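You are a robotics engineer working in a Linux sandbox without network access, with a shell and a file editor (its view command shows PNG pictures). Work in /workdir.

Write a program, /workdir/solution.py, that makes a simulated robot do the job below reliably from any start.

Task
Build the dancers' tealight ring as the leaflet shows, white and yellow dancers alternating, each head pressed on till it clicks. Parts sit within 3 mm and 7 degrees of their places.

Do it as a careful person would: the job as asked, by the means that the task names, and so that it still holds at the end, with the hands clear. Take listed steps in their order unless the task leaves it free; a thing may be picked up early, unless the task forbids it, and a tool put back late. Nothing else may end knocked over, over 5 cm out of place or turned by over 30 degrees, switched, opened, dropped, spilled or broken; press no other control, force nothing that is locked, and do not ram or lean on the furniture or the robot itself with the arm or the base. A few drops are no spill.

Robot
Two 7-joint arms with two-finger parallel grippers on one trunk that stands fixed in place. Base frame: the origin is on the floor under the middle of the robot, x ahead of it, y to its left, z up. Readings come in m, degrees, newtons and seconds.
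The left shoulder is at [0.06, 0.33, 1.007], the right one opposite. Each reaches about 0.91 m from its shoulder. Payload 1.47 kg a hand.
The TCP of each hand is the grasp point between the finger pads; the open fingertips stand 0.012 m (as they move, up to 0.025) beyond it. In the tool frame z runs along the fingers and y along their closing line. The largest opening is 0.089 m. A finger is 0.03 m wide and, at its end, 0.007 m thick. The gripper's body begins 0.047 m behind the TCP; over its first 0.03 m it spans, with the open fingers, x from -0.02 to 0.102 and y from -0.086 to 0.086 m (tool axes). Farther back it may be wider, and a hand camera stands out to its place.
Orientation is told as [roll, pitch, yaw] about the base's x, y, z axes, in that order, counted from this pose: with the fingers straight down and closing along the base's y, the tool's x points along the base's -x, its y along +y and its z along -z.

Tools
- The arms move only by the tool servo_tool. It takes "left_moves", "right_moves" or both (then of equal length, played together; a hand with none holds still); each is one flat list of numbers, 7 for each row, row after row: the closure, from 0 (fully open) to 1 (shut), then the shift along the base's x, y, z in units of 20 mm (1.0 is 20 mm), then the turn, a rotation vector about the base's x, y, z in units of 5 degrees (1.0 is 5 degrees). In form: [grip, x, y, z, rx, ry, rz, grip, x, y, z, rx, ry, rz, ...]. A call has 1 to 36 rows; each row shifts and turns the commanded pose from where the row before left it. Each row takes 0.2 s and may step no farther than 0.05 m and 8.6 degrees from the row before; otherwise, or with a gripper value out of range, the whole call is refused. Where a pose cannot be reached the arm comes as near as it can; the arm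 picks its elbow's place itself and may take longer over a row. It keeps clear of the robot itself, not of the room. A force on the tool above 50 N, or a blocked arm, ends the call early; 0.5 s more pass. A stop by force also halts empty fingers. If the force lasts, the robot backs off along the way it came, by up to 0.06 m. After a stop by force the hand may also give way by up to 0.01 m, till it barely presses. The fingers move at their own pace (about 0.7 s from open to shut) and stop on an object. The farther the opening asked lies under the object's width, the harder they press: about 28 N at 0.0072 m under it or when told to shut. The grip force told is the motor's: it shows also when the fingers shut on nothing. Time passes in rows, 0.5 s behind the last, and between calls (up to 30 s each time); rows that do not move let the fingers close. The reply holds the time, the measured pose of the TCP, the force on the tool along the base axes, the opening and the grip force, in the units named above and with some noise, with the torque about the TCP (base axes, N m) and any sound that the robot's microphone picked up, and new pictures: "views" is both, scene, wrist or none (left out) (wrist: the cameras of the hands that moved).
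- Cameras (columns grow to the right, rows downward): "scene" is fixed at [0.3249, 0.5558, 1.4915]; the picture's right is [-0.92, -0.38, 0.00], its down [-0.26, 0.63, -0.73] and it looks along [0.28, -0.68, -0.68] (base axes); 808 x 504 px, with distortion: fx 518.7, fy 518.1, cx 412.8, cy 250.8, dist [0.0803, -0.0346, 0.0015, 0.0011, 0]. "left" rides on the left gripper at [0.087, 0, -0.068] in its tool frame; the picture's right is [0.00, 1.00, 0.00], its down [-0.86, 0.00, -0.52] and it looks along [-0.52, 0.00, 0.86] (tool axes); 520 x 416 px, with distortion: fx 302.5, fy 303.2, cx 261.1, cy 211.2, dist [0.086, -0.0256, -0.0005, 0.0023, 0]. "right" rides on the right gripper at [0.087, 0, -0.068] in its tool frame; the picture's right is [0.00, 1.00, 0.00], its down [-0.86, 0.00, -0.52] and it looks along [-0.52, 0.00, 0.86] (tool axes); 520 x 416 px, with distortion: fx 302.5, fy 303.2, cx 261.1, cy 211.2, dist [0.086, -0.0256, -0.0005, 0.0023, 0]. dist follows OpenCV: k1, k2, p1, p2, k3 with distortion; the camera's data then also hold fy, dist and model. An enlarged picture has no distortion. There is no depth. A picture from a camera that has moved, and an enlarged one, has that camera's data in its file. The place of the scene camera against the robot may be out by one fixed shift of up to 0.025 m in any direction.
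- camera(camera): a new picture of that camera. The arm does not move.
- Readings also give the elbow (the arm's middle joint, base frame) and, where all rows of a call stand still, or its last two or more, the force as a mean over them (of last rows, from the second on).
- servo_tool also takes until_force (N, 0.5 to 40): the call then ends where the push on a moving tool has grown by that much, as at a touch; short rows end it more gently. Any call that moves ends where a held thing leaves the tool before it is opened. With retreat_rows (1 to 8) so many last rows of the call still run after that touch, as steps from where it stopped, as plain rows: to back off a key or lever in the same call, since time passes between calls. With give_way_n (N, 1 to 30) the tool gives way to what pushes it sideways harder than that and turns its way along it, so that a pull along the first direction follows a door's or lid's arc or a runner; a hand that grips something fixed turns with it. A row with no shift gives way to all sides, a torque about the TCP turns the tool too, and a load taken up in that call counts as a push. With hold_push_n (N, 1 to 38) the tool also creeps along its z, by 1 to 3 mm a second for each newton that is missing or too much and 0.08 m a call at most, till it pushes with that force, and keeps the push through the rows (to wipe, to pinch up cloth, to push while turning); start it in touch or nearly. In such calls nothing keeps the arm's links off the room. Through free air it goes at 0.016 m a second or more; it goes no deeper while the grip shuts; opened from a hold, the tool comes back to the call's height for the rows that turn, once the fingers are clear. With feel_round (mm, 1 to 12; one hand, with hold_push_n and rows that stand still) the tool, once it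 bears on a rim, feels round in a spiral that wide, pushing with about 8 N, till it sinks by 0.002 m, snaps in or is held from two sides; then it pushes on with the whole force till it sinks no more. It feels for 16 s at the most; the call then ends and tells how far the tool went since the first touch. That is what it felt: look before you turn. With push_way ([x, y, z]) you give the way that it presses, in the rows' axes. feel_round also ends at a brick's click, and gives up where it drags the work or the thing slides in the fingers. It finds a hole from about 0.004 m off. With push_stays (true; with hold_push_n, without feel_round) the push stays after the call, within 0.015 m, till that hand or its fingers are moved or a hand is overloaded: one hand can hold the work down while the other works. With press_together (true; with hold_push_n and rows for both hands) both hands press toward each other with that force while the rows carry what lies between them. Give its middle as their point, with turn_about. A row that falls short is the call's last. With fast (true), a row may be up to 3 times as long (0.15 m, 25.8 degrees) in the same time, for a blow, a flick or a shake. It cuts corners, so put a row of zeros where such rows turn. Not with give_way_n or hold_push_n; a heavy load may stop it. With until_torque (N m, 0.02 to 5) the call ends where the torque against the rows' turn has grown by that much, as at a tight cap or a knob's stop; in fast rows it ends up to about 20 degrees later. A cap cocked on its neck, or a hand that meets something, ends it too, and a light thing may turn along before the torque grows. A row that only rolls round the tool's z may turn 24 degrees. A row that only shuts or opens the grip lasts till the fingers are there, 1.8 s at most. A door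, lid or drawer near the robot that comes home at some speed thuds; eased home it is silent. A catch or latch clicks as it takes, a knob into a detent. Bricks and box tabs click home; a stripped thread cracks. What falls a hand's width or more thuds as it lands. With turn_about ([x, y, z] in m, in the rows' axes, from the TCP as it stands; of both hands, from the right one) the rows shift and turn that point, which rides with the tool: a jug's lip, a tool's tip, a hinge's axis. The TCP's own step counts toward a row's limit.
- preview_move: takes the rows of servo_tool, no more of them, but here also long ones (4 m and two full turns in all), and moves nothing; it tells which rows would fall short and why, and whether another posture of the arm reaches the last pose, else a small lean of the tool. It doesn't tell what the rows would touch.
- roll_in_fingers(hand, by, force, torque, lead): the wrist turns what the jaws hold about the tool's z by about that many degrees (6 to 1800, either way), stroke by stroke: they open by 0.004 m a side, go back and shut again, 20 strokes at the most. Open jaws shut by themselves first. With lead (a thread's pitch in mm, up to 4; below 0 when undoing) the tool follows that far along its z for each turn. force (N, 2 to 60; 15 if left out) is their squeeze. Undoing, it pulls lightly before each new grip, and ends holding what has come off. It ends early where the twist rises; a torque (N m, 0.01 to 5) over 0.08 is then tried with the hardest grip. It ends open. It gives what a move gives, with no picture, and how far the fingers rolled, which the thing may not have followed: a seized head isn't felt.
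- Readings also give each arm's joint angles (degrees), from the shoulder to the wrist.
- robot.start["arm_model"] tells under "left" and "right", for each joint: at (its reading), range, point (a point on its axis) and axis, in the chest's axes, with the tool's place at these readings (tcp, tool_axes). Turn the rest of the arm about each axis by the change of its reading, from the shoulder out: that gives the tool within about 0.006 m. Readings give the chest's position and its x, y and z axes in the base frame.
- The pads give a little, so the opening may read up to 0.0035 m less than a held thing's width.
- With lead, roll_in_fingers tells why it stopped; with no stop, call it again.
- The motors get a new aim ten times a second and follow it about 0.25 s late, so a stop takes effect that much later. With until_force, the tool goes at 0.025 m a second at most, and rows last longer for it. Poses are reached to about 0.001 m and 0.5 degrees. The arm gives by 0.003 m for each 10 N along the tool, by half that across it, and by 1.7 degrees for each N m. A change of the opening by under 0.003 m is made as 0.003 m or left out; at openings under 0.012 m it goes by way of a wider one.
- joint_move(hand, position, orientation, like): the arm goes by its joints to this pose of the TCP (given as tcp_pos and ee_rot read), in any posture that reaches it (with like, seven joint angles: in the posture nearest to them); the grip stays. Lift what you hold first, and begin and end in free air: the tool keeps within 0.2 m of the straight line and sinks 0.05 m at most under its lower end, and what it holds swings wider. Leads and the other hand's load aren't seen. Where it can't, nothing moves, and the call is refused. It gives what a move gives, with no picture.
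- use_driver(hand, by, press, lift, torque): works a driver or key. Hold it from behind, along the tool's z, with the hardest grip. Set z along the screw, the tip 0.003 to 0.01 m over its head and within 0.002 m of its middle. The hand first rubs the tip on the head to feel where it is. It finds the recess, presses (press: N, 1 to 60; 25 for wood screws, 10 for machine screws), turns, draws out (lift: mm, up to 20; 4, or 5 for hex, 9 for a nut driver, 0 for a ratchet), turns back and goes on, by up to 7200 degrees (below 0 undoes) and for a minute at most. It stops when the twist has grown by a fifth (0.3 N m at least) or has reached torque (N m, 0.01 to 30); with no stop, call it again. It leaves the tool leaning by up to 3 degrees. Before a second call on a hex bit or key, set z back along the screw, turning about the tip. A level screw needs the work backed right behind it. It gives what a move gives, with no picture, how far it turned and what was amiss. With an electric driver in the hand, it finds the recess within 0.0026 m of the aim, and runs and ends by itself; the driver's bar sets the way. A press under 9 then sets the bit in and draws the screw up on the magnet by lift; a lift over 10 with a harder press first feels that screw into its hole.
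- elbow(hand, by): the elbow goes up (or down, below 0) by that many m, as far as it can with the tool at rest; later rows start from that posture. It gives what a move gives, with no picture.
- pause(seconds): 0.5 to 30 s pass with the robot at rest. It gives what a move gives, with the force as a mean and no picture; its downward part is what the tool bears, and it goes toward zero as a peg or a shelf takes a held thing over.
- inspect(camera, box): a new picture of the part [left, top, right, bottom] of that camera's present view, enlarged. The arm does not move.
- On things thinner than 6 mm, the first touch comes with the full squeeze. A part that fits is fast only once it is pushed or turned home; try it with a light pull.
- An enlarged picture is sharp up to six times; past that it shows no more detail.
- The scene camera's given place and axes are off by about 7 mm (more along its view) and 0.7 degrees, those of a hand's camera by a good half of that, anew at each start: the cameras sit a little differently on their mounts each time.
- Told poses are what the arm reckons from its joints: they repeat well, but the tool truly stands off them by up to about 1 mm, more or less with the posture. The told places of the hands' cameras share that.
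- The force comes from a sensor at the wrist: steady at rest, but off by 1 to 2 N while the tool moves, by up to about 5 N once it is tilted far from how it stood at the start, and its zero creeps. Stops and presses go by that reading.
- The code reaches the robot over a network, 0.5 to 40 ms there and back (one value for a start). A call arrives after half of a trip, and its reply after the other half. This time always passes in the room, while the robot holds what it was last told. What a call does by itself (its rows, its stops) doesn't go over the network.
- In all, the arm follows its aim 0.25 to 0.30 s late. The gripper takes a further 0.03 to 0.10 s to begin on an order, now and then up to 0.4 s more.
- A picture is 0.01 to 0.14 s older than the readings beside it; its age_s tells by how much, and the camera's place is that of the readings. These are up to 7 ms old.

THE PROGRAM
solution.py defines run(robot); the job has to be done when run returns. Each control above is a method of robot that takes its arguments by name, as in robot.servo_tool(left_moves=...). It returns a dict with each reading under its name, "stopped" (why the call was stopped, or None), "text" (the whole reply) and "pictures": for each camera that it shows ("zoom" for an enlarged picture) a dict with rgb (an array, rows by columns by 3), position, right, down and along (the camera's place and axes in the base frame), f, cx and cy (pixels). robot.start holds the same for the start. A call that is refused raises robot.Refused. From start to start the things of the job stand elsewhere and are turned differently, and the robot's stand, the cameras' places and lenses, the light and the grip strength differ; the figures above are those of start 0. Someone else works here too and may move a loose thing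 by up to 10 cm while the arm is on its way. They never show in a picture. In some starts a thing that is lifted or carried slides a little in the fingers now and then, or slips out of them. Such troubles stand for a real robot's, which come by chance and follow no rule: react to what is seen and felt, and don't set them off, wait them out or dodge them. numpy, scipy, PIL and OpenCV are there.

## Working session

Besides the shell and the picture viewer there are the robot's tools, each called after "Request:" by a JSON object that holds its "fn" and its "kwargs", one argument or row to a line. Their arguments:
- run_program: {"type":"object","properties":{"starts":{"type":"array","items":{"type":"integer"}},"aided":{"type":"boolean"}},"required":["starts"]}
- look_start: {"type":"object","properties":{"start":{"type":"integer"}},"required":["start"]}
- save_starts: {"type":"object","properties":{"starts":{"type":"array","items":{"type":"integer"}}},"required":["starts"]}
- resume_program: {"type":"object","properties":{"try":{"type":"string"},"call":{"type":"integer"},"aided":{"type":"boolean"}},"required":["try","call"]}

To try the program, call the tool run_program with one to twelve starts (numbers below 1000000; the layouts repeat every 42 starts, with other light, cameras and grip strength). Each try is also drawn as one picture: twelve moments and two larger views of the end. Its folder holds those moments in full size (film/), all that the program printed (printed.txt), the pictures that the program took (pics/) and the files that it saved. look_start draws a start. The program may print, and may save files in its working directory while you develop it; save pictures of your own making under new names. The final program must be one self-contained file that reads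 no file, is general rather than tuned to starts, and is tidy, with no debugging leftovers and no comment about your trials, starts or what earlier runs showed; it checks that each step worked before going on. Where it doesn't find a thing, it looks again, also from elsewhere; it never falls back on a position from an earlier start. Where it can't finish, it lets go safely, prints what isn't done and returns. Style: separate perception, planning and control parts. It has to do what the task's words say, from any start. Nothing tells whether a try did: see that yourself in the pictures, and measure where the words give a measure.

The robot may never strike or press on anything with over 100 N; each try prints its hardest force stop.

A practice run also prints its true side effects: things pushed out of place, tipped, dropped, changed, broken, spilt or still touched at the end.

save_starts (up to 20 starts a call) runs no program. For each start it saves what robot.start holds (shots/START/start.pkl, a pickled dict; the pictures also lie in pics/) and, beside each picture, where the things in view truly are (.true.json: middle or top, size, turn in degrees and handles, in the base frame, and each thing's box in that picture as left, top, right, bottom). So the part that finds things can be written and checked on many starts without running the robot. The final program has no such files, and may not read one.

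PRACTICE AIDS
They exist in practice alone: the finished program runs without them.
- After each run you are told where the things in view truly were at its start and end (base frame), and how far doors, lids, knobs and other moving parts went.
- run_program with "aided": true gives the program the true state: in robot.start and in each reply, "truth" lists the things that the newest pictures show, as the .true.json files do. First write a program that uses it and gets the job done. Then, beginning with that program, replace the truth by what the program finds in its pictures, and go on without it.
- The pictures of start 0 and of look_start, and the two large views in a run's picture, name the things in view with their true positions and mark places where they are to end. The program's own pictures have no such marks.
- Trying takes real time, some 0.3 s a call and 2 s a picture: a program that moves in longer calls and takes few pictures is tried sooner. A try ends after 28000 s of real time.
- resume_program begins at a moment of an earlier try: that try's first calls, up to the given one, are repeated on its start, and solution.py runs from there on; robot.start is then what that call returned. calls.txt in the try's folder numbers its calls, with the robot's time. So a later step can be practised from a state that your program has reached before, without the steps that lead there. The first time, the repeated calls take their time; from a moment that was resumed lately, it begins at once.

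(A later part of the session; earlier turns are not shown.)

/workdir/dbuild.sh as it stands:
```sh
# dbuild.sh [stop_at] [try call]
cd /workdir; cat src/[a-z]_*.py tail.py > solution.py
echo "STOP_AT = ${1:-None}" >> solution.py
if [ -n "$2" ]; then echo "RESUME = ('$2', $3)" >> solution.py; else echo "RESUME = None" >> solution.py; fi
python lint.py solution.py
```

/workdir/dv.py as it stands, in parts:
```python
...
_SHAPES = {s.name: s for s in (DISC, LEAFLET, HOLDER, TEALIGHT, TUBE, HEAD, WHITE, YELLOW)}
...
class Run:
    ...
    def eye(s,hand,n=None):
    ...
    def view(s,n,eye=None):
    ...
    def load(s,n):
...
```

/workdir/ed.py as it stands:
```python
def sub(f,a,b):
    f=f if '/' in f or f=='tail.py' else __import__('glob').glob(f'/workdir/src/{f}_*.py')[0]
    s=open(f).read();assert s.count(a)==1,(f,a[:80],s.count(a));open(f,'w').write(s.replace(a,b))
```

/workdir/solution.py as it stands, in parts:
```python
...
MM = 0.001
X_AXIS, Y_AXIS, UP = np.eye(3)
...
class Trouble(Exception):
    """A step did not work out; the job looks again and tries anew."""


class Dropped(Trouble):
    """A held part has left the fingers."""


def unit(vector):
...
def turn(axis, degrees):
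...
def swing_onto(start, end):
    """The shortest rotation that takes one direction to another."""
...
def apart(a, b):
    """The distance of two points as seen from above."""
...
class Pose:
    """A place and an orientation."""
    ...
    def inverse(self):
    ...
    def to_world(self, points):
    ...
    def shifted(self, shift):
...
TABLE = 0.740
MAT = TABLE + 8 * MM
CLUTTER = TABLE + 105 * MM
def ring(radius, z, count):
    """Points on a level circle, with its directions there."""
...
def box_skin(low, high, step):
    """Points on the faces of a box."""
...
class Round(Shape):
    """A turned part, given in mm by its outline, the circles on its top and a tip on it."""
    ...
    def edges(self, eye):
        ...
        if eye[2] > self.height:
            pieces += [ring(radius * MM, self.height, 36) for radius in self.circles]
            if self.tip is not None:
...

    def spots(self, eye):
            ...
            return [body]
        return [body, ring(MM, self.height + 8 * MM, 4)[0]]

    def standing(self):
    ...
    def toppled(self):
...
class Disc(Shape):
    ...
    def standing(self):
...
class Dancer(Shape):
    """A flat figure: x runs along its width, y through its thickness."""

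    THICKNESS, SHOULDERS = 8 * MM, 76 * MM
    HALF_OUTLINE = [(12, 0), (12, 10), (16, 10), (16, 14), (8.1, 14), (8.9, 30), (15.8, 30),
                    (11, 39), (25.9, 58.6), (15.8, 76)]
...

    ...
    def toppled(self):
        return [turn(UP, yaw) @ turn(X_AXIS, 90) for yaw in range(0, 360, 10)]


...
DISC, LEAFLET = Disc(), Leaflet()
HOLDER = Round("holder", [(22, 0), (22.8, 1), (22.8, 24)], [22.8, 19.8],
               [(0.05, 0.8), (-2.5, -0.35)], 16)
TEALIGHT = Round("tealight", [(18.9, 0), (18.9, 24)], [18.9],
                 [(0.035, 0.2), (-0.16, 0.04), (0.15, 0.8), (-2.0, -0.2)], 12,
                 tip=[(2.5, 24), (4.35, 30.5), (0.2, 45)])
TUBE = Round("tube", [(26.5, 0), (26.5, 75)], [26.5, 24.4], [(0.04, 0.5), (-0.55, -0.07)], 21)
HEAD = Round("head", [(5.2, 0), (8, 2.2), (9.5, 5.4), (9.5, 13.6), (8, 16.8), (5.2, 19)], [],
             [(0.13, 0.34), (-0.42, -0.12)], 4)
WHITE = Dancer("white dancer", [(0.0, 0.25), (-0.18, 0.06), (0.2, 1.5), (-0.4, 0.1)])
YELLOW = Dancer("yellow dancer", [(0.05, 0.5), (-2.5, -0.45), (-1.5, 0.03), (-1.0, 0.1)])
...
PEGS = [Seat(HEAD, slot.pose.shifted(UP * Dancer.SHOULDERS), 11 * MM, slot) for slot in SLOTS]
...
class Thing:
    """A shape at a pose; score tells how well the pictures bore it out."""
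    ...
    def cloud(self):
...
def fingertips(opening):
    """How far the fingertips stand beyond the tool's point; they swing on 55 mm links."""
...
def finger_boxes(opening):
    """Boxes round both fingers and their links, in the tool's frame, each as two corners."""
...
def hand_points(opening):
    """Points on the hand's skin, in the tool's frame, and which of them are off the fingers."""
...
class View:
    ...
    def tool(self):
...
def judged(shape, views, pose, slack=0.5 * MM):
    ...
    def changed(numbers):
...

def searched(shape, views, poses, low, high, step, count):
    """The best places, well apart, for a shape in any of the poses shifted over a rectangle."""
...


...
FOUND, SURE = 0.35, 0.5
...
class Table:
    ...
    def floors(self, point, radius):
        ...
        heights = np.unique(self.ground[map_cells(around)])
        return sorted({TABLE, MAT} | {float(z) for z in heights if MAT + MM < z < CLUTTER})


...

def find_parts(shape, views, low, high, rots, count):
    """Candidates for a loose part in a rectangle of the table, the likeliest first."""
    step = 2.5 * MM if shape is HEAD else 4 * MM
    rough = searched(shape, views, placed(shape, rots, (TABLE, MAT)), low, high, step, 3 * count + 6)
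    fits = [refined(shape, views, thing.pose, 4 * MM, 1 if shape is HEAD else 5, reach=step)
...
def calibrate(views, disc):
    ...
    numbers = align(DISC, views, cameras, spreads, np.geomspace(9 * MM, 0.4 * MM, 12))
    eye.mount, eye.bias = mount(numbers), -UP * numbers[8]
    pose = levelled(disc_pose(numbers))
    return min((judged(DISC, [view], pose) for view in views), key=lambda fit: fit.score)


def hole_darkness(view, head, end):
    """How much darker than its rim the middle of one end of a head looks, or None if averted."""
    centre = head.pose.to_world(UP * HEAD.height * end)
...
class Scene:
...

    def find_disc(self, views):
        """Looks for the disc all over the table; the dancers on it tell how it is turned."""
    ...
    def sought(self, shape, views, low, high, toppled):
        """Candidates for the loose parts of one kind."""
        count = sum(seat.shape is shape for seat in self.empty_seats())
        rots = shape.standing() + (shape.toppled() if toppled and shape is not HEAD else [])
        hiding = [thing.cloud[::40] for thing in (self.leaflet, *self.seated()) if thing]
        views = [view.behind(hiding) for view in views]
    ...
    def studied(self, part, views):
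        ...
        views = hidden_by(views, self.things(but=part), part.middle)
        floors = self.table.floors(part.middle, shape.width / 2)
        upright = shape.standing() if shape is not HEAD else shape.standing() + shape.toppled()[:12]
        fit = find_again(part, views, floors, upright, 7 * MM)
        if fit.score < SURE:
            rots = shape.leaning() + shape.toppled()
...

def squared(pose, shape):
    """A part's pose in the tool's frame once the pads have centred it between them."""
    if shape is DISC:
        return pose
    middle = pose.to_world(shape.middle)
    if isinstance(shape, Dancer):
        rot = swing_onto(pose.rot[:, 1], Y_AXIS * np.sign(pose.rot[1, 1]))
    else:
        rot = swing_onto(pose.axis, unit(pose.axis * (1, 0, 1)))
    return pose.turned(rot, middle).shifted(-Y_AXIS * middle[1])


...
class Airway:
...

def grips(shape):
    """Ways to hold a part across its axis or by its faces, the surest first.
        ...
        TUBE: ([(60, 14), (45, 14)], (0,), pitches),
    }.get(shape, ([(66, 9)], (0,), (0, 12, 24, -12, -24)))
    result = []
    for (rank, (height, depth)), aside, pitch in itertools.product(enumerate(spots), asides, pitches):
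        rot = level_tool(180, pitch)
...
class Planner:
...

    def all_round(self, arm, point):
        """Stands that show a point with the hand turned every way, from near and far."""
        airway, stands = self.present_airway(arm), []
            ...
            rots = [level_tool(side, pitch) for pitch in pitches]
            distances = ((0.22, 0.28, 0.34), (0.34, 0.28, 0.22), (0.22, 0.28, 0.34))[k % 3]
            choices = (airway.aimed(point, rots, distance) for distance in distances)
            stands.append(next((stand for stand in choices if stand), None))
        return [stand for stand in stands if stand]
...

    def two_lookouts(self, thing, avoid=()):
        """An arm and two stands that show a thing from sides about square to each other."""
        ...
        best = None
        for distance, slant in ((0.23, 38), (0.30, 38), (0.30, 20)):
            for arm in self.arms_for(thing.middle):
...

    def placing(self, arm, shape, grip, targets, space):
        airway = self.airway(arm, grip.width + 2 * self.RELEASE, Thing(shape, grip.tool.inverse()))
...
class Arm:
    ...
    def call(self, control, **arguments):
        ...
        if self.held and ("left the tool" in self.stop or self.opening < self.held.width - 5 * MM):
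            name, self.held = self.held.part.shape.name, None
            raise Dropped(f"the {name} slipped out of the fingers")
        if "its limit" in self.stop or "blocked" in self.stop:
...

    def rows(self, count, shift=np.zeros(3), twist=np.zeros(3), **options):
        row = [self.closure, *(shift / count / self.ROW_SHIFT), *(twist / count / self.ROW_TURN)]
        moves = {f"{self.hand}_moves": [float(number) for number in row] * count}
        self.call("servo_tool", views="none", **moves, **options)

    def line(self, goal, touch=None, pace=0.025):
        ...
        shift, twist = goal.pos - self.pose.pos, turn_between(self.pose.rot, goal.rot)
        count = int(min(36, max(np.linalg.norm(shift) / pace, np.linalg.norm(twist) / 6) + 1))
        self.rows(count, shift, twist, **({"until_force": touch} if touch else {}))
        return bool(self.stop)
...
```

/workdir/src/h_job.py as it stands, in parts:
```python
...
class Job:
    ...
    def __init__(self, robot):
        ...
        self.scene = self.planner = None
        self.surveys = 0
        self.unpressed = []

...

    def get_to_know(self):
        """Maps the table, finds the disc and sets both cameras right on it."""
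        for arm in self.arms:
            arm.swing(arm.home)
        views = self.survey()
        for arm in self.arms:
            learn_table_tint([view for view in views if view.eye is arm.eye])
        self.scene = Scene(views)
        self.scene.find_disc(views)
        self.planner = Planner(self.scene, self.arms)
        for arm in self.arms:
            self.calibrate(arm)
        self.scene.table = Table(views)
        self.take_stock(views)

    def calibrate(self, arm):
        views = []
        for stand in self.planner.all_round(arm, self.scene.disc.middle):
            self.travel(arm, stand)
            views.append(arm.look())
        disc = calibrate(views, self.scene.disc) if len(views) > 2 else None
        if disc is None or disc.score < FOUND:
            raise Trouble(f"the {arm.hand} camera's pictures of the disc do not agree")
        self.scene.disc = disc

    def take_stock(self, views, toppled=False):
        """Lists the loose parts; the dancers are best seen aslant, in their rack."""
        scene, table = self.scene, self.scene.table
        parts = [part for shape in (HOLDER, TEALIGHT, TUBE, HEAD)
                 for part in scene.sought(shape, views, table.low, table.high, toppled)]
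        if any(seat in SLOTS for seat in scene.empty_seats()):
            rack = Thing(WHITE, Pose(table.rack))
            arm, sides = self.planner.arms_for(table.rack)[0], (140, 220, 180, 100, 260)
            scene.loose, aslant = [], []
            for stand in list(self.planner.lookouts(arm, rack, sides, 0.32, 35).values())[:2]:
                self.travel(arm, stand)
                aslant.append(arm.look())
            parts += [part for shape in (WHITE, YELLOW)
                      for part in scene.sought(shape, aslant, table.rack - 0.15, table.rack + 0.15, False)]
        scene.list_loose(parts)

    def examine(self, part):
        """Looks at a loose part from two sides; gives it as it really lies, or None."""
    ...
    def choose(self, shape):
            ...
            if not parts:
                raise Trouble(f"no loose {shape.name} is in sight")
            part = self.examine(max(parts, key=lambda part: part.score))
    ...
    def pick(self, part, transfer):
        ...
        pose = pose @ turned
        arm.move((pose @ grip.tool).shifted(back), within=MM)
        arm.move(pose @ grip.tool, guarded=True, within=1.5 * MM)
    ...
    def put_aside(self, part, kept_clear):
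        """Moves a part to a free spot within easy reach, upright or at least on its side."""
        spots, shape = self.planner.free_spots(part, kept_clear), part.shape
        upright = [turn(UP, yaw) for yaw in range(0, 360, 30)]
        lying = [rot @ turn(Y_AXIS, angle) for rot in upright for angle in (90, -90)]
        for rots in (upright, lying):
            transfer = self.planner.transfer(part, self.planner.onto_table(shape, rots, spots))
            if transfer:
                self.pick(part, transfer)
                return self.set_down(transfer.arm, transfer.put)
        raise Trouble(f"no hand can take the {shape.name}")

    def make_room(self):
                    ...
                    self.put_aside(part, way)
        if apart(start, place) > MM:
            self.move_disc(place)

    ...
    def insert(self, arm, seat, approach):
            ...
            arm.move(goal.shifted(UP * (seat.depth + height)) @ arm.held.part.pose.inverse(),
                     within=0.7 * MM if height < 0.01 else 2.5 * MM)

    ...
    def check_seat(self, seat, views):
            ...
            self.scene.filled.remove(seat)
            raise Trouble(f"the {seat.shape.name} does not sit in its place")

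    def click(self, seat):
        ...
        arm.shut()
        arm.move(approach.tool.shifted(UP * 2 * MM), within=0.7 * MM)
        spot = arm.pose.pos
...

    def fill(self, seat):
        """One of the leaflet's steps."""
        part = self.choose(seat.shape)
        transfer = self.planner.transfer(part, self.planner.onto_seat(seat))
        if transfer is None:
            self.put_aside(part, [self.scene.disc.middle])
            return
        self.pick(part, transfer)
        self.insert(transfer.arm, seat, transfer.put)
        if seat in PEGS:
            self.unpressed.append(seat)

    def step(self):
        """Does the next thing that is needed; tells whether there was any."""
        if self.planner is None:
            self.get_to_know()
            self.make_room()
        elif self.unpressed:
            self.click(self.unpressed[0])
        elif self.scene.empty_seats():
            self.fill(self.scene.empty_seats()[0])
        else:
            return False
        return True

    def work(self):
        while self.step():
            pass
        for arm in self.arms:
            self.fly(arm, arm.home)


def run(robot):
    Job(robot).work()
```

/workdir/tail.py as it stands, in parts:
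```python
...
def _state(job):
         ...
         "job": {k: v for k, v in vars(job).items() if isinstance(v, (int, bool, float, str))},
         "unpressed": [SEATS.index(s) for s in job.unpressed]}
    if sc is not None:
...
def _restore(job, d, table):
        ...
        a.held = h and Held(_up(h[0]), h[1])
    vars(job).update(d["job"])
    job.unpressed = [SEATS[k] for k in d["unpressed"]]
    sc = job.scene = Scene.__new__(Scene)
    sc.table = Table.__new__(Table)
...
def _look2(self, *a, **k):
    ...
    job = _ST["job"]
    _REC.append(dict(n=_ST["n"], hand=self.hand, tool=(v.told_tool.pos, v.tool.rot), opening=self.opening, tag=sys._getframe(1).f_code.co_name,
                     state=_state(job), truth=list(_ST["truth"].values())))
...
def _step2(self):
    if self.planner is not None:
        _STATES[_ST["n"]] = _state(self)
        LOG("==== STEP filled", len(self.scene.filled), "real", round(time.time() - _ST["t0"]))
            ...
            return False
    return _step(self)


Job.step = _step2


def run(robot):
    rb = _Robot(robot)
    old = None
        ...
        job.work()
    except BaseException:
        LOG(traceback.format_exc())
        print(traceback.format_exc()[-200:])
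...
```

```bash
cd /workdir; python - <<'E'
from ed import sub
sub('b','''[ring(radius * MM, self.height, 36) for radius in self.circles]''','''[ring(radius * MM, z * MM, 36) for radius, z in self.circles]''')
sub('b','''HOLDER = Round("holder", [(22, 0), (22.8, 1), (22.8, 24)], [22.8, 19.8],
''','''HOLDER = Round("holder", [(21.9, 0), (22.9, 1), (22.9, 23), (21.9, 24)], [(22.9, 23), (19.8, 22.8)],
''')
sub('b','''[(18.9, 0), (18.9, 24)], [18.9],''','''[(18.4, 0), (19, 0.7), (19, 27), (18.3, 27.6)], [(18.8, 27.3)],''')
sub('b','''tip=[(2.5, 24), (4.35, 30.5), (0.2, 45)])''','''tip=[(2.5, 27.6), (4.35, 33.5), (0.4, 45)])''')
sub('b','''[26.5, 24.4], [(0.04''','''[(26.5, 75), (24.3, 75)],
             [(0.04''')
sub('b','''ring(MM, self.height + 8 * MM, 4)''','''ring(MM, self.height + 7 * MM, 4)''')
sub('b','''        return [turn(UP, yaw) @ turn(X_AXIS, 90) for yaw in range(0, 360, 10)]
''','''        return [turn(UP, yaw) @ turn(X_AXIS, lean) for yaw in range(0, 360, 10) for lean in (90, 72, 50)]
''')
sub('d','''    eye.mount, eye.bias = mount(numbers), -UP * numbers[8]
    pose = levelled(disc_pose(numbers))
    return min((judged(DISC, [view], pose) for view in views), key=lambda fit: fit.score)
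''','''    eye.mount, eye.bias = mount(numbers), -UP * numbers[8]
    fits = [judged(DISC, [view], levelled(disc_pose(numbers))) for view in views]
    if len(fits) < 3 or min(fit.score for fit in fits) < FOUND:
        eye.mount, eye.bias = Pose(), np.zeros(3)
        raise Trouble("the pictures of the disc do not agree")
    return fits[-1]
''')
sub('d','''        return sorted({TABLE, MAT} | {float(z) for z in heights if MAT + MM < z < CLUTTER})''','''        return [TABLE, MAT] + [float(z) for z in heights if MAT + MM < z < CLUTTER]''')
sub('d','''def find_parts(shape, views, low, high, rots, count):''','''def find_parts(shape, views, low, high, poses, count):''')
sub('d','''placed(shape, rots, (TABLE, MAT)), low''','''poses, low''')
sub('e','''        rots = shape.standing() + (shape.toppled() if toppled and shape is not HEAD else [])
''','''        poses = placed(shape, shape.standing(), (TABLE, MAT))
        if toppled:
            poses = placed(shape, shape.standing() + shape.toppled() * (shape is not HEAD),
                           (TABLE, MAT, TABLE + DISC.height))
''')
sub('e','''find_parts(shape, views, low, high, rots, count)''','''find_parts(shape, views, low, high, poses, count)''')
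sub('e','''        count = sum(seat.shape is shape for seat in self.empty_seats())
''','''        count = self.needed(shape)
''')
sub('e','''    def find_disc(self, views):''','''    def needed(self, shape):
        return sum(seat.shape is shape for seat in self.empty_seats())

    def find_disc(self, views):''')
sub('e','''        floors = self.table.floors(part.middle, shape.width / 2)
''','''        floors = self.table.floors(part.middle, shape.width / 2)
        if apart(part.middle, self.disc.middle) < DISC.width / 2 + shape.height / 2:
            floors.append(TABLE + DISC.height)
''')
sub('e','''[thing.cloud[::40] for thing''','''[thing.cloud[::11] for thing''')
sub('g','''    def rows(self, count, shift=np.zeros(3), twist=np.zeros(3), **options):
        row = [self.closure, *(shift / count / self.ROW_SHIFT), *(twist / count / self.ROW_TURN)]
        moves = {f"{self.hand}_moves": [float(number) for number in row] * count}
        self.call("servo_tool", views="none", **moves, **options)
''','''    def rows(self, count, shift=np.zeros(3), twist=np.zeros(3), rest=0, **options):
        row = [self.closure, *(shift / count / self.ROW_SHIFT), *(twist / count / self.ROW_TURN)]
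        moves = [float(number) for number in row] * count + [self.closure, 0, 0, 0, 0, 0, 0] * rest
        self.call("servo_tool", views="none", **{f"{self.hand}_moves": moves}, **options)
''')
sub('g','''        count = int(min(36, max(''','''        count = int(min(35, max(''')
sub('g','''        self.rows(count, shift, twist, **(''','''        self.rows(count, shift, twist, rest=1, **(''')
sub('f','''    }.get(shape, ([(66, 9)], (0,), (0, 12, 24, -12, -24)))
    result = []
''','''    }.get(shape, ([(66, 9)], (0,), (0, 12, 24, -12, -24)))
    result = elbow_grips() if isinstance(shape, Dancer) else []
''')
sub('f','''def grips(shape):''','''def elbow_grips():
    """Ways to hold a dancer from elbow to elbow, with a corner of each fingertip if it lies."""
    result, width = [], Dancer.ELBOWS[0] * 2
    for pitch, sense in itertools.product((0, 15, 30, 40, 50, 60, 75, 90), (1, -1)):
        rot = level_tool(90, sense * pitch)
        corner = np.array([-12 * MM * sense * (0 < pitch < 90), 0, fingertips(width)])
        beyond = rot[:, 2] * 6 * MM if pitch < 30 else Y_AXIS * np.sign(rot[1, 2]) * 2.2 * MM
        pos = UP * Dancer.ELBOWS[1] + beyond - rot @ corner
        result.append(Grip(Pose(pos, rot), width, 30))
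    return result


def grips(shape):''')
sub('b','''    THICKNESS, SHOULDERS = 8 * MM, 76 * MM
''','''    THICKNESS, SHOULDERS, ELBOWS = 8 * MM, 76 * MM, (25.9 * MM, 58.6 * MM)
''')
sub('e','''def squared(pose, shape):
    """A part's pose in the tool's frame once the pads have centred it between them."""
    if shape is DISC:
        return pose
    middle = pose.to_world(shape.middle)
    if isinstance(shape, Dancer):
        rot = swing_onto(pose.rot[:, 1], Y_AXIS * np.sign(pose.rot[1, 1]))
    else:
''','''def squared(pose, shape):
    """A part's pose in the tool's frame once the pads have centred it between them."""
    if shape is DISC:
        return pose
    middle = pose.to_world(shape.middle)
    if isinstance(shape, Dancer) and abs(pose.rot[1, 1]) > 0.7:
        rot = swing_onto(pose.rot[:, 1], Y_AXIS * np.sign(pose.rot[1, 1]))
    elif isinstance(shape, Dancer):
        rot = swing_onto(pose.rot[:, 1], unit(pose.rot[:, 1] * (1, 0, 1)))
    else:
''')
s=open('src/h_job.py').read()
a=s.index('    def get_to_know(self):');b=s.index('    def examine(self, part):')
s=s[:a]+'''    def get_to_know(self):
        """Maps the table, finds the disc, sets both cameras right on it and lists the parts."""
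        for arm in self.arms:
            if self.planner:
                self.fly(arm, arm.home)
            else:
                arm.swing(arm.home)
        views = self.survey()
        for arm in self.arms:
            learn_table_tint([view for view in views if view.eye is arm.eye])
        self.scene = Scene(views)
        self.scene.find_disc(views)
        self.planner = Planner(self.scene, self.arms)
        for arm in reversed(self.arms):
            stands = self.planner.all_round(arm, self.scene.disc.middle)
            self.scene.disc = calibrate(self.looks(arm, stands), self.scene.disc)
        self.scene.table = Table(views)
        self.take_stock(views)

    def looks(self, arm, stands, *enlarged):
        views = []
        for stand in stands:
            self.travel(arm, stand)
            views.append(arm.look(*enlarged))
        if not views:
            raise Trouble(f"the {arm.hand} camera has nowhere to look from")
        return views

    def take_stock(self, views):
        """Lists the loose parts; what is not found standing is sought toppled as well."""
        scene, table = self.scene, self.scene.table
        scene.loose, parts, aslant = [], [], []
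        if scene.needed(WHITE) + scene.needed(YELLOW):
            arm, sides = self.planner.arms_for(table.rack)[0], (140, 220, 180, 100, 260)
            stands = self.planner.lookouts(arm, Thing(WHITE, Pose(table.rack)), sides, 0.32, 35)
            aslant = self.looks(arm, list(stands.values())[:2])
        for shape in (HOLDER, TEALIGHT, TUBE, WHITE, YELLOW, HEAD):
            where = (views, table.low, table.high)
            racked = (aslant, table.rack - 0.15, table.rack + 0.15)
            found = scene.sought(shape, *(racked if isinstance(shape, Dancer) else where), False)
            if shape is self.lost or len(found) < scene.needed(shape):
                found += scene.sought(shape, *where, True)
                found += scene.sought(shape, *racked, True) if isinstance(shape, Dancer) else []
            parts += found
        scene.list_loose(parts)

    def check_ring(self):
        """Looks the ring over from two sides; tells whether all that was fitted still sits."""
        scene = self.scene
        top = Thing(TUBE, scene.disc.pose.shifted(UP * 0.05))
        arm, stands = self.planner.two_lookouts(top, distances=(0.28, 0.34))
        views = self.looks(arm, stands)
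        scene.follow_disc(views)
        shown = [seat for seat in scene.filled if seat.shape in (TUBE, WHITE, YELLOW, HEAD)]
        gone = [seat for seat in shown if not scene.holds(seat, views)]
        scene.filled = [seat for seat in scene.filled if seat not in gone]
        return not gone

'''+s[b:]
a=s.index('    def fill(self, seat):')
s=s[:a]+'''    def fill(self, seat):
        """One of the leaflet's steps; a part that cannot go straight to its seat is set right first."""
        part = self.choose(seat.shape)
        transfer = self.planner.transfer(part, self.planner.onto_seat(seat))
        if transfer is None:
            self.put_aside(part, [self.scene.disc.middle])
        else:
            self.pick(part, transfer)
            self.insert(transfer.arm, seat, transfer.put)

    def carry_on(self, arm):
        """Goes on with a part that is still in the hand after a setback."""
        part, planner, seat = arm.load(), self.planner, self.scene.empty_seats()[0]
        grip, space = Grip(arm.held.part.pose.inverse(), arm.held.width, 0), planner.space()
        put = seat.shape is part.shape and self.setbacks % 3 and self.has_room \\
            and planner.placing(arm, part.shape, grip, planner.onto_seat(seat), space)
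        if put:
            return self.insert(arm, seat, put)
        for targets in planner.onto_free_spots(part, [self.scene.disc.middle]):
            put = planner.placing(arm, part.shape, grip, targets, space)
            if put:
                return self.set_down(arm, put)
        raise Trouble(f"there is no place to put the {part.shape.name}")

    def look_again(self):
        """After a setback: hands out of the way, then a new look at whatever may have changed."""
        scene, before = self.scene, self.scene.disc
        for arm in self.arms:
            self.rise(arm)
        arm = next((arm for arm in self.arms if arm.held), None)
        if arm:
            stands = self.planner.all_round(arm, before.middle, distances=(0.38, 0.34))
            scene.find_disc(self.looks(arm, stands[2:3] or stands[:1]))
        else:
            for arm in self.arms:
                self.fly(arm, arm.home)
            views = self.survey()
            scene.find_disc(views)
            if scene.filled:
                self.check_ring()
            self.take_stock(views)
        self.has_room = self.has_room and apart(before.middle, scene.disc.middle) < 0.02

    def step(self):
        """Does the next thing that is needed; tells whether there was any."""
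        holding = next((arm for arm in self.arms if arm.held), None)
        if not self.acquainted:
            self.get_to_know()
            self.acquainted, self.unsure = True, False
        elif self.unsure:
            self.look_again()
            self.unsure = False
        elif holding:
            self.carry_on(holding)
        elif not self.has_room:
            self.make_room()
            self.has_room = True
        elif self.unpressed:
            self.click(self.unpressed[0])
        elif self.scene.empty_seats():
            self.fill(self.scene.empty_seats()[0])
        elif self.check_ring():
            return False
        else:
            raise Trouble("a part has left its place")
        return True

    def work(self):
        while self.setbacks < self.SETBACKS:
            try:
                if not self.step():
                    break
            except Trouble as trouble:
                print(f"Setback: {trouble}.")
                self.setbacks += 1
                self.unsure = True
                self.lost = trouble.shape or self.lost
        for arm in self.arms:
            self.fly(arm, arm.home)


def run(robot):
    Job(robot).work()
'''
open('src/h_job.py','w').write(s)
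sub('h','''        self.surveys = 0
''','''        self.surveys = self.setbacks = 0
        self.acquainted = self.unsure = self.has_room = False
        self.lost = None
''')
sub('h','''        views = []
        for stand in stands:
            self.travel(arm, stand)
            views.append(arm.look(part.middle, part.shape.height + 0.045))
''','''        views = self.looks(arm, stands, part.middle, part.shape.height + 0.045)
''')
sub('h','''raise Trouble(f"no loose {shape.name} is in sight")''','''raise Trouble(f"no loose {shape.name} is in sight", shape)''')
sub('h','''raise Trouble(f"the {seat.shape.name} does not sit in its place")''','''raise Trouble(f"the {seat.shape.name} does not sit in its place", seat.shape)
        if seat in PEGS:
            self.unpressed.append(seat)''')
sub('h','''        spots, shape = self.planner.free_spots(part, kept_clear), part.shape
        upright = [turn(UP, yaw) for yaw in range(0, 360, 30)]
        lying = [rot @ turn(Y_AXIS, angle) for rot in upright for angle in (90, -90)]
        for rots in (upright, lying):
            transfer = self.planner.transfer(part, self.planner.onto_table(shape, rots, spots))
''','''        for targets in self.planner.onto_free_spots(part, kept_clear):
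            transfer = self.planner.transfer(part, targets)
''')
sub('h','''raise Trouble(f"no hand can take the {shape.name}")''','''raise Trouble(f"no hand can take the {part.shape.name}")''')
sub('h','''        if apart(start, place) > MM:
''','''        if apart(start, place) > MM and not scene.filled:
''')
sub('h','''within=0.7 * MM if height < 0.01 else 2.5 * MM)''','''within=MM if height < 0.01 else 2.5 * MM)''')
sub('h','''2 * MM), within=0.7 * MM)''','''2 * MM), within=MM)''')
sub('h','''shifted(back), within=MM)''','''shifted(back), within=1.5 * MM)''')
sub('f','''    def placing(self, arm,''','''    def onto_free_spots(self, part, kept_clear):
        """Targets on the table: first upright ones, then such as lay the part on its side."""
        spots = self.free_spots(part, kept_clear)
        upright = [turn(UP, yaw) for yaw in range(0, 360, 30)]
        lying = [rot @ turn(axis, 90) for rot in upright for axis in (X_AXIS, -X_AXIS, Y_AXIS, -Y_AXIS)]
        return [self.onto_table(part.shape, rots, spots) for rots in (upright, lying)]

    def placing(self, arm,''')
sub('f','''    def all_round(self, arm, point):
''','''    def all_round(self, arm, point, distances=(0.22, 0.28, 0.34)):
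''')
sub('f','''            distances = ((0.22, 0.28, 0.34), (0.34, 0.28, 0.22), (0.22, 0.28, 0.34))[k % 3]
            choices = (airway.aimed(point, rots, distance) for distance in distances)
''','''            choices = (airway.aimed(point, rots, distance) for distance in distances[::(1, -1, 1)[k % 3]])
''')
sub('f','''def two_lookouts(self, thing, avoid=()):''','''def two_lookouts(self, thing, distances=(0.23, 0.30)):''')
sub('f','''((0.23, 38), (0.30, 38), (0.30, 20)):''','''((distances[0], 38), (distances[1], 38), (distances[1], 20)):''')
sub('a','''    """A step did not work out; the job looks again and tries anew."""


class Dropped(Trouble):
    """A held part has left the fingers."""
''','''    """A step did not work out. shape names the kind of part, if any, that may have fallen."""

    def __init__(self, message, shape=None):
        super().__init__(message)
        self.shape = shape
''')
sub('g','''            name, self.held = self.held.part.shape.name, None
            raise Dropped(f"the {name} slipped out of the fingers")''','''            shape, self.held = self.held.part.shape, None
            raise Trouble(f"the {shape.name} slipped out of the fingers", shape)''')
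sub('tail.py','''tag=sys._getframe(1).f_code.co_name,''','''tag=(lambda f: f.f_back.f_code.co_name if f.f_code.co_name == "looks" else f.f_code.co_name)(sys._getframe(1)),''')
sub('tail.py','''    if self.planner is not None:
        _STATES''','''    if self.acquainted:
        _STATES''')
sub('tail.py','''    return _step(self)
''','''    try:
        return _step(self)
    except Trouble as e:
        LOG("!!!! TROUBLE", e, "@", "/".join(f.name for f in traceback.extract_tb(e.__traceback__)[2:] if f.name != "g"))
        if self.setbacks >= MAX_SETBACKS:
            raise SystemExit
        raise
''')
sub('tail.py','''         "unpressed": [''','''         "lost": job.lost and job.lost.name,
         "unpressed": [''')
sub('tail.py','''    vars(job).update(d["job"])
''','''    vars(job).update(d["job"])
    job.lost = d["lost"] and _SHAPES[d["lost"]]
''')
sub('tail.py','''    except BaseException:
''','''    except SystemExit:
        pass
    except BaseException:
''')
sub('/workdir/dbuild.sh','''echo "STOP_AT''','''echo "MAX_SETBACKS = ${MS:-4}" >> solution.py; echo "STOP_AT''')
E
bash dbuild.sh; cat > t8.py <<'E'
from dv import *
for g in elbow_grips():
    P=g.tool.to_world(hand_points(round(g.width,3))[0]);tipP=g.tool.to_world(box_skin(*finger_boxes(g.width)[0],.003))
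    print(np.round(g.tool.pos*1e3),np.round(g.tool.axis,2),'y range',np.round([P[:,1].min()*1e3,P[:,1].max()*1e3],1),'zmin',round(P[:,2].min()*1e3,1))
E
python t8.py
```

```text
[ 0.  0. 75.] [ 0.  0. -1.] y range [-60. 106.] zmin 52.6
[ 0.  0. 75.] [ 0.  0. -1.] y range [-60. 106.] zmin 52.6
[-0.  7. 77.] [-0.    0.26 -0.97] y range [-81.7  94.7] zmin 52.8
[ 0. -7. 77.] [ 0.   -0.26 -0.97] y range [-45.6 122.2] zmin 52.8
[ 0.  1. 84.] [-0.    0.5  -0.87] y range [-110.5   64.2] zmin 58.6
[-0. -1. 84.] [ 0.   -0.5  -0.87] y range [-24.9 151.5] zmin 58.6
[ 0. -3. 83.] [-0.    0.64 -0.77] y range [-126.1   41. ] zmin 58.4
[-0.  3. 83.] [ 0.   -0.64 -0.77] y range [-21.7 168.3] zmin 58.4
[ 0. -7. 82.] [-0.    0.77 -0.64] y range [-142.    17.9] zmin 57.5
[-0.  7. 82.] [ 0.   -0.77 -0.64] y range [-17.9 180. ] zmin 38.2
[  0. -11.  80.] [-0.    0.87 -0.5 ] y range [-156.6   14.2] zmin 56.7
[-0. 11. 80.] [ 0.   -0.87 -0.5 ] y range [-14.2 186.1] zmin 17.4
[  0. -16.  76.] [-0.    0.97 -0.26] y range [-169.2    8.4] zmin 37.7
[-0. 16. 76.] [ 0.   -0.97 -0.26] y range [ -8.4 184.5] zmin -11.4
[  0. -20.  59.] [-0.  1. -0.] y range [-170.1    2.2] zmin -1.4
[-0. 20. 59.] [ 0. -1. -0.] y range [ -2.2 170.1] zmin -47.4
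```

```bash
cd /workdir; python - <<'E'
from ed import sub
sub('f','''        corner = np.array([-12 * MM * sense * (0 < pitch < 90), 0, fingertips(width)])
        beyond = rot[:, 2] * 6 * MM if pitch < 30 else Y_AXIS * np.sign(rot[1, 2]) * 2.2 * MM
        pos = UP * Dancer.ELBOWS[1] + beyond - rot @ corner
        result.append(Grip(Pose(pos, rot), width, 30))
''','''        on_pads = np.array([13 * MM * sense * (30 <= pitch < 90), 0, fingertips(width) - 1.5 * MM])
        tool = Pose(UP * (Dancer.ELBOWS[1] - 6 * MM * (pitch < 30)) - rot @ on_pads, rot)
        if pitch >= 30:
            foremost = (sense * tool.to_world(hand_points(round(width, 3))[0])[:, 1]).max()
            tool = tool.shifted(Y_AXIS * sense * (2.6 * MM - foremost))
        result.append(Grip(tool, width, 30))
''')
E
python t8.py | sed -n '5,16p'; bash dbuild.sh
```

```text
[  0. -60.  70.] [-0.    0.5  -0.87] y range [-172.2    2.6] zmin 44.8
[-0. 21. 70.] [ 0.   -0.5  -0.87] y range [ -2.6 173.9] zmin 44.8
[  0. -41.  66.] [-0.    0.64 -0.77] y range [-164.4    2.6] zmin 41.1
[-0. 22. 66.] [ 0.   -0.64 -0.77] y range [ -2.6 187.4] zmin 41.1
[  0. -22.  62.] [-0.    0.77 -0.64] y range [-157.3    2.6] zmin 37.4
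[-0. 22. 62.] [ 0.   -0.77 -0.64] y range [ -2.6 195.2] zmin 18.1
[  0. -23.  58.] [-0.    0.87 -0.5 ] y range [-168.1    2.6] zmin 34.3
[-0. 23. 58.] [ 0.   -0.87 -0.5 ] y range [ -2.6 197.6] zmin -5.0
[  0. -22.  51.] [-0.    0.97 -0.26] y range [-175.     2.6] zmin 13.2
[-0. 22. 51.] [ 0.   -0.97 -0.26] y range [ -2.6 190.2] zmin -35.9
[  0. -20.  59.] [-0.  1. -0.] y range [-169.7    2.6] zmin -1.4
[-0. 20. 59.] [ 0. -1. -0.] y range [ -2.6 169.7] zmin -47.4
```

Request:
{"fn": "run_program", "kwargs": {
  "starts": [3,1,0,8],
  "aided": true
}}

```text
start 3: the program ran to its end; ended at 694 s after 425 calls; force stops 0; side effects: ring dancer3 is still touched; picture: runs/014_start3/film.png
truly, at the start (base frame, m): slotted disc middle [0.618, 0.009, 0.749], turned -83.0 degrees; dancer middle [0.509, 0.33, 0.791], turned -93.0 degrees; dancer middle [0.579, 0.327, 0.791], turned -93.0 degrees; dancer middle [0.649, 0.324, 0.791], turned -93.0 degrees; dancer middle [0.644, 0.234, 0.791], turned -93.0 degrees; dancer middle [0.574, 0.237, 0.791], turned -93.0 degrees; dancer middle [0.505, 0.24, 0.791], turned -93.0 degrees; brass holder middle [0.452, -0.231, 0.752], turned -137.0 degrees; battery tealight middle [0.666, -0.384, 0.763], turned 118.0 degrees; clear tube shade middle [0.682, -0.224, 0.785], turned -94.0 degrees; bead head middle [0.849, -0.256, 0.749], turned 121.0 degrees; bead head middle [0.44, -0.344, 0.749], turned 58.0 degrees; bead head middle [0.461, -0.301, 0.749], turned -132.0 degrees; bead head middle [0.457, -0.141, 0.749], turned -32.0 degrees; bead head middle [0.583, -0.218, 0.757], turned -94.0 degrees; bead head middle [0.642, -0.314, 0.757], turned -23.0 degrees
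truly, at the end (base frame, m): slotted disc middle [0.618, 0.009, 0.749], turned -83.0 degrees; dancer middle [0.595, -0.048, 0.791], turned 157.0 degrees; dancer middle [0.642, 0.065, 0.791], turned 157.0 degrees; dancer middle [0.582, 0.057, 0.791], turned -143.0 degrees; dancer middle [0.655, -0.04, 0.817], turned 37.0 degrees; dancer middle [0.679, 0.016, 0.791], turned -83.0 degrees; dancer middle [0.558, 0.001, 0.791], turned -83.0 degrees; brass holder middle [0.619, 0.009, 0.76], turned -114.0 degrees; battery tealight middle [0.618, 0.008, 0.775], turned 164.0 degrees; clear tube shade middle [0.619, 0.008, 0.795], turned -72.0 degrees; bead head middle [0.457, -0.141, 0.749], turned -32.0 degrees; bead head middle [0.583, -0.218, 0.757], turned -94.0 degrees; bead head middle [0.642, -0.314, 0.757], turned -23.0 degrees; board of lamp parts middle [0.613, -0.219, 0.744], turned -94.0 degrees; tealight ring leaflet middle [0.898, 0.037, 0.873], turned -108.0 degrees; board of dancers middle [0.577, 0.282, 0.749], turned -93.0 degrees
Setback: no loose white dancer is in sight.
Setback: no loose white dancer is in sight.
Setback: no loose white dancer is in sight.
Setback: no loose white dancer is in sight.
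filled 8 calls 425 clock 693.8 real 1195

start 1: the program ran to its end; ended at 417 s after 334 calls; force stops 0; side effects: ring dancer3 is still touched; picture: runs/014_start1/film.png
truly, at the start (base frame, m): slotted disc middle [0.492, 0.018, 0.749], turned -73.0 degrees; dancer middle [0.405, 0.316, 0.791], turned -81.0 degrees; dancer middle [0.474, 0.327, 0.791], turned -81.0 degrees; dancer middle [0.543, 0.338, 0.791], turned -81.0 degrees; dancer middle [0.558, 0.249, 0.791], turned -81.0 degrees; dancer middle [0.489, 0.238, 0.791], turned -81.0 degrees; dancer middle [0.42, 0.227, 0.791], turned -81.0 degrees; brass holder middle [0.345, 0.04, 0.752], turned 33.0 degrees; battery tealight middle [0.527, -0.3, 0.77], turned -89.0 degrees; clear tube shade middle [0.572, -0.238, 0.785], turned -89.0 degrees; bead head middle [0.349, -0.193, 0.749], turned -91.0 degrees; bead head middle [0.699, -0.319, 0.749], turned -121.0 degrees; bead head middle [0.658, -0.378, 0.749], turned -146.0 degrees; bead head middle [0.341, -0.267, 0.749], turned 2.0 degrees; bead head middle [0.472, -0.238, 0.757], turned -89.0 degrees; bead head middle [0.506, -0.387, 0.749], turned -143.0 degrees
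truly, at the end (base frame, m): slotted disc middle [0.492, 0.018, 0.749], turned -73.0 degrees; dancer middle [0.447, 0.059, 0.791], turned 47.0 degrees; dancer middle [0.434, 0.0, 0.791], turned -73.0 degrees; dancer middle [0.479, -0.042, 0.791], turned -13.0 degrees; dancer middle [0.536, -0.024, 0.816], turned 47.0 degrees; dancer middle [0.551, 0.036, 0.791], turned -73.0 degrees; dancer middle [0.506, 0.077, 0.791], turned -13.0 degrees; brass holder middle [0.493, 0.018, 0.76], turned 38.0 degrees; battery tealight middle [0.493, 0.018, 0.775], turned -87.0 degrees; clear tube shade middle [0.493, 0.018, 0.795], turned -74.0 degrees; bead head middle [0.349, -0.193, 0.749], turned -91.0 degrees; bead head middle [0.658, -0.378, 0.749], turned -146.0 degrees; bead head middle [0.341, -0.267, 0.749], turned 2.0 degrees; bead head middle [0.472, -0.238, 0.757], turned -89.0 degrees; bead head middle [0.506, -0.387, 0.749], turned -143.0 degrees; tealight ring leaflet middle [0.77, 0.02, 0.873], turned -99.0 degrees
Setback: the left arm fell short.
Setback: the disc is not where it was.
Setback: the disc is not where it was.
Setback: the disc is not where it was.
filled 8 calls 334 clock 416.9 real 417

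start 0: the program ran to its end; ended at 270 s after 196 calls; force stops 0; side effects: none; picture: runs/014_start0/film.png
truly, at the start (base frame, m): slotted disc middle [0.687, -0.029, 0.749], turned -83.0 degrees; dancer middle [0.555, 0.28, 0.791], turned -86.0 degrees; dancer middle [0.624, 0.285, 0.791], turned -86.0 degrees; dancer middle [0.694, 0.29, 0.791], turned -86.0 degrees; dancer middle [0.7, 0.2, 0.791], turned -86.0 degrees; dancer middle [0.631, 0.195, 0.791], turned -86.0 degrees; dancer middle [0.561, 0.19, 0.791], turned -86.0 degrees; brass holder middle [0.582, -0.452, 0.752], turned 9.0 degrees; battery tealight middle [0.844, -0.287, 0.763], turned -162.0 degrees; clear tube shade middle [0.672, -0.438, 0.777], turned 91.0 degrees; bead head middle [0.502, -0.212, 0.749], turned 164.0 degrees; bead head middle [0.555, -0.097, 0.749], turned 107.0 degrees; bead head middle [0.509, -0.144, 0.749], turned 168.0 degrees; bead head middle [0.857, -0.383, 0.749], turned -52.0 degrees; bead head middle [0.633, -0.272, 0.757], turned -87.0 degrees; bead head middle [0.498, -0.29, 0.749], turned 33.0 degrees
truly, at the end (base frame, m): slotted disc middle [0.687, -0.029, 0.749], turned -83.0 degrees; dancer middle [0.555, 0.28, 0.791], turned -86.0 degrees; dancer middle [0.624, 0.285, 0.791], turned -86.0 degrees; dancer middle [0.694, 0.29, 0.791], turned -86.0 degrees; dancer middle [0.7, 0.2, 0.791], turned -86.0 degrees; dancer middle [0.631, 0.195, 0.791], turned -86.0 degrees; dancer middle [0.561, 0.19, 0.791], turned -86.0 degrees; battery tealight middle [0.844, -0.287, 0.763], turned -162.0 degrees; clear tube shade middle [0.672, -0.438, 0.777], turned 91.0 degrees; bead head middle [0.502, -0.212, 0.749], turned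 164.0 degrees; bead head middle [0.555, -0.097, 0.749], turned 107.0 degrees; bead head middle [0.509, -0.144, 0.749], turned 168.0 degrees; bead head middle [0.857, -0.383, 0.749], turned -52.0 degrees; board of lamp parts middle [0.663, -0.27, 0.744], turned -87.0 degrees; board of dancers middle [0.627, 0.24, 0.749], turned -86.0 degrees; tealight ring leaflet middle [0.947, -0.016, 0.873], turned -90.0 degrees
Setback: the pictures of the disc do not agree.
Setback: the pictures of the disc do not agree.
Setback: the pictures of the disc do not agree.
Setback: the pictures of the disc do not agree.
filled 0 calls 196 clock 270.2 real 231

start 8: the program ran to its end; ended at 160 s after 116 calls; force stops 0; side effects: none; picture: runs/014_start8/film.png
truly, at the start (base frame, m): slotted disc middle [0.537, 0.111, 0.749], turned -101.0 degrees; dancer middle [0.455, 0.434, 0.791], turned -86.0 degrees; dancer middle [0.525, 0.439, 0.791], turned -86.0 degrees; dancer middle [0.595, 0.444, 0.791], turned -86.0 degrees; dancer middle [0.602, 0.355, 0.791], turned -86.0 degrees; dancer middle [0.532, 0.349, 0.791], turned -86.0 degrees; dancer middle [0.462, 0.344, 0.791], turned -86.0 degrees; brass holder middle [0.385, 0.068, 0.752], turned -78.0 degrees; battery tealight middle [0.396, -0.03, 0.763], turned 28.0 degrees; clear tube shade middle [0.632, -0.126, 0.785], turned -91.0 degrees; bead head middle [0.401, 0.189, 0.749], turned 121.0 degrees; bead head middle [0.483, -0.248, 0.749], turned 11.0 degrees; bead head middle [0.37, -0.099, 0.749], turned -147.0 degrees; bead head middle [0.736, -0.197, 0.749], turned 135.0 degrees; bead head middle [0.532, -0.124, 0.757], turned -91.0 degrees; bead head middle [0.41, -0.21, 0.749],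 turned -64.0 degrees
truly, at the end (base frame, m): slotted disc middle [0.537, 0.111, 0.749], turned -101.0 degrees; dancer middle [0.455, 0.434, 0.791], turned -86.0 degrees; dancer middle [0.525, 0.439, 0.791], turned -86.0 degrees; dancer middle [0.595, 0.444, 0.791], turned -86.0 degrees; dancer middle [0.602, 0.355, 0.791], turned -86.0 degrees; dancer middle [0.532, 0.349, 0.791], turned -86.0 degrees; dancer middle [0.462, 0.344, 0.791], turned -86.0 degrees; brass holder middle [0.416, 0.021, 0.752], turned -77.0 degrees; battery tealight middle [0.396, -0.03, 0.763], turned 28.0 degrees; clear tube shade middle [0.632, -0.126, 0.785], turned -91.0 degrees; bead head middle [0.401, 0.189, 0.749], turned 121.0 degrees; bead head middle [0.483, -0.248, 0.749], turned 11.0 degrees; bead head middle [0.37, -0.099, 0.749], turned -147.0 degrees; bead head middle [0.736, -0.197, 0.749], turned 135.0 degrees; bead head middle [0.532, -0.124, 0.757], turned -91.0 degrees; bead head middle [0.41, -0.21, 0.749], turned -64.0 degrees
Setback: the right hand met something.
Setback: the right hand met something.
Setback: the right hand met something.
Setback: the holder is not where it was.
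filled 0 calls 116 clock 160.0 real 145
```

```bash
cd /workdir; for r in runs/014_*; do echo $r; grep "!!!!\|END\|Error" $r/log.txt | cut -c1-200; done
```

```text
runs/014_start0
[ 40   54.6] !!!! TROUBLE the pictures of the disc do not agree @ get_to_know/calibrate
[ 79  106.2] !!!! TROUBLE the pictures of the disc do not agree @ get_to_know/calibrate
[118  161.7] !!!! TROUBLE the pictures of the disc do not agree @ get_to_know/calibrate
[157  215.3] !!!! TROUBLE the pictures of the disc do not agree @ get_to_know/calibrate
[196  270.2] !!!! TROUBLE the pictures of the disc do not agree @ get_to_know/calibrate
[196  270.2] END real 231
runs/014_start1
[207  264.9] !!!! TROUBLE the left arm fell short @ fill/insert/move
[291  363.4] !!!! TROUBLE the disc is not where it was @ fill/insert/aim/follow_disc
[298  373.4] !!!! TROUBLE the disc is not where it was @ carry_on/insert/aim/follow_disc
[327  406.8] !!!! TROUBLE the disc is not where it was @ fill/insert/aim/follow_disc
[334  416.9] !!!! TROUBLE the disc is not where it was @ carry_on/insert/aim/follow_disc
[334  416.9] END real 417
runs/014_start3
[184  226.6] !!!! TROUBLE no loose white dancer is in sight @ fill/choose
[216  310.8] !!!! TROUBLE no loose white dancer is in sight @ fill/choose
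[263  414.2] !!!! TROUBLE no loose white dancer is in sight @ fill/choose
[308  519.3] !!!! TROUBLE no loose white dancer is in sight @ fill/choose
[425  693.8] !!!! TROUBLE the disc is not where it was @ fill/insert/aim/follow_disc
[425  693.8] END real 1195
runs/014_start8
[ 16   22.9] !!!! TROUBLE the right hand met something @ get_to_know/survey/swing/call
[ 24   34.4] !!!! TROUBLE the right hand met something @ get_to_know/survey/swing/call
[ 40   53.0] !!!! TROUBLE the right hand met something @ get_to_know/survey/swing/call
[100  141.2] !!!! TROUBLE the holder is not where it was @ fill/pick/confirmed
[116  160.0] !!!! TROUBLE the right hand met something @ look_again/survey/swing/call
[116  160.0] END real 145
```

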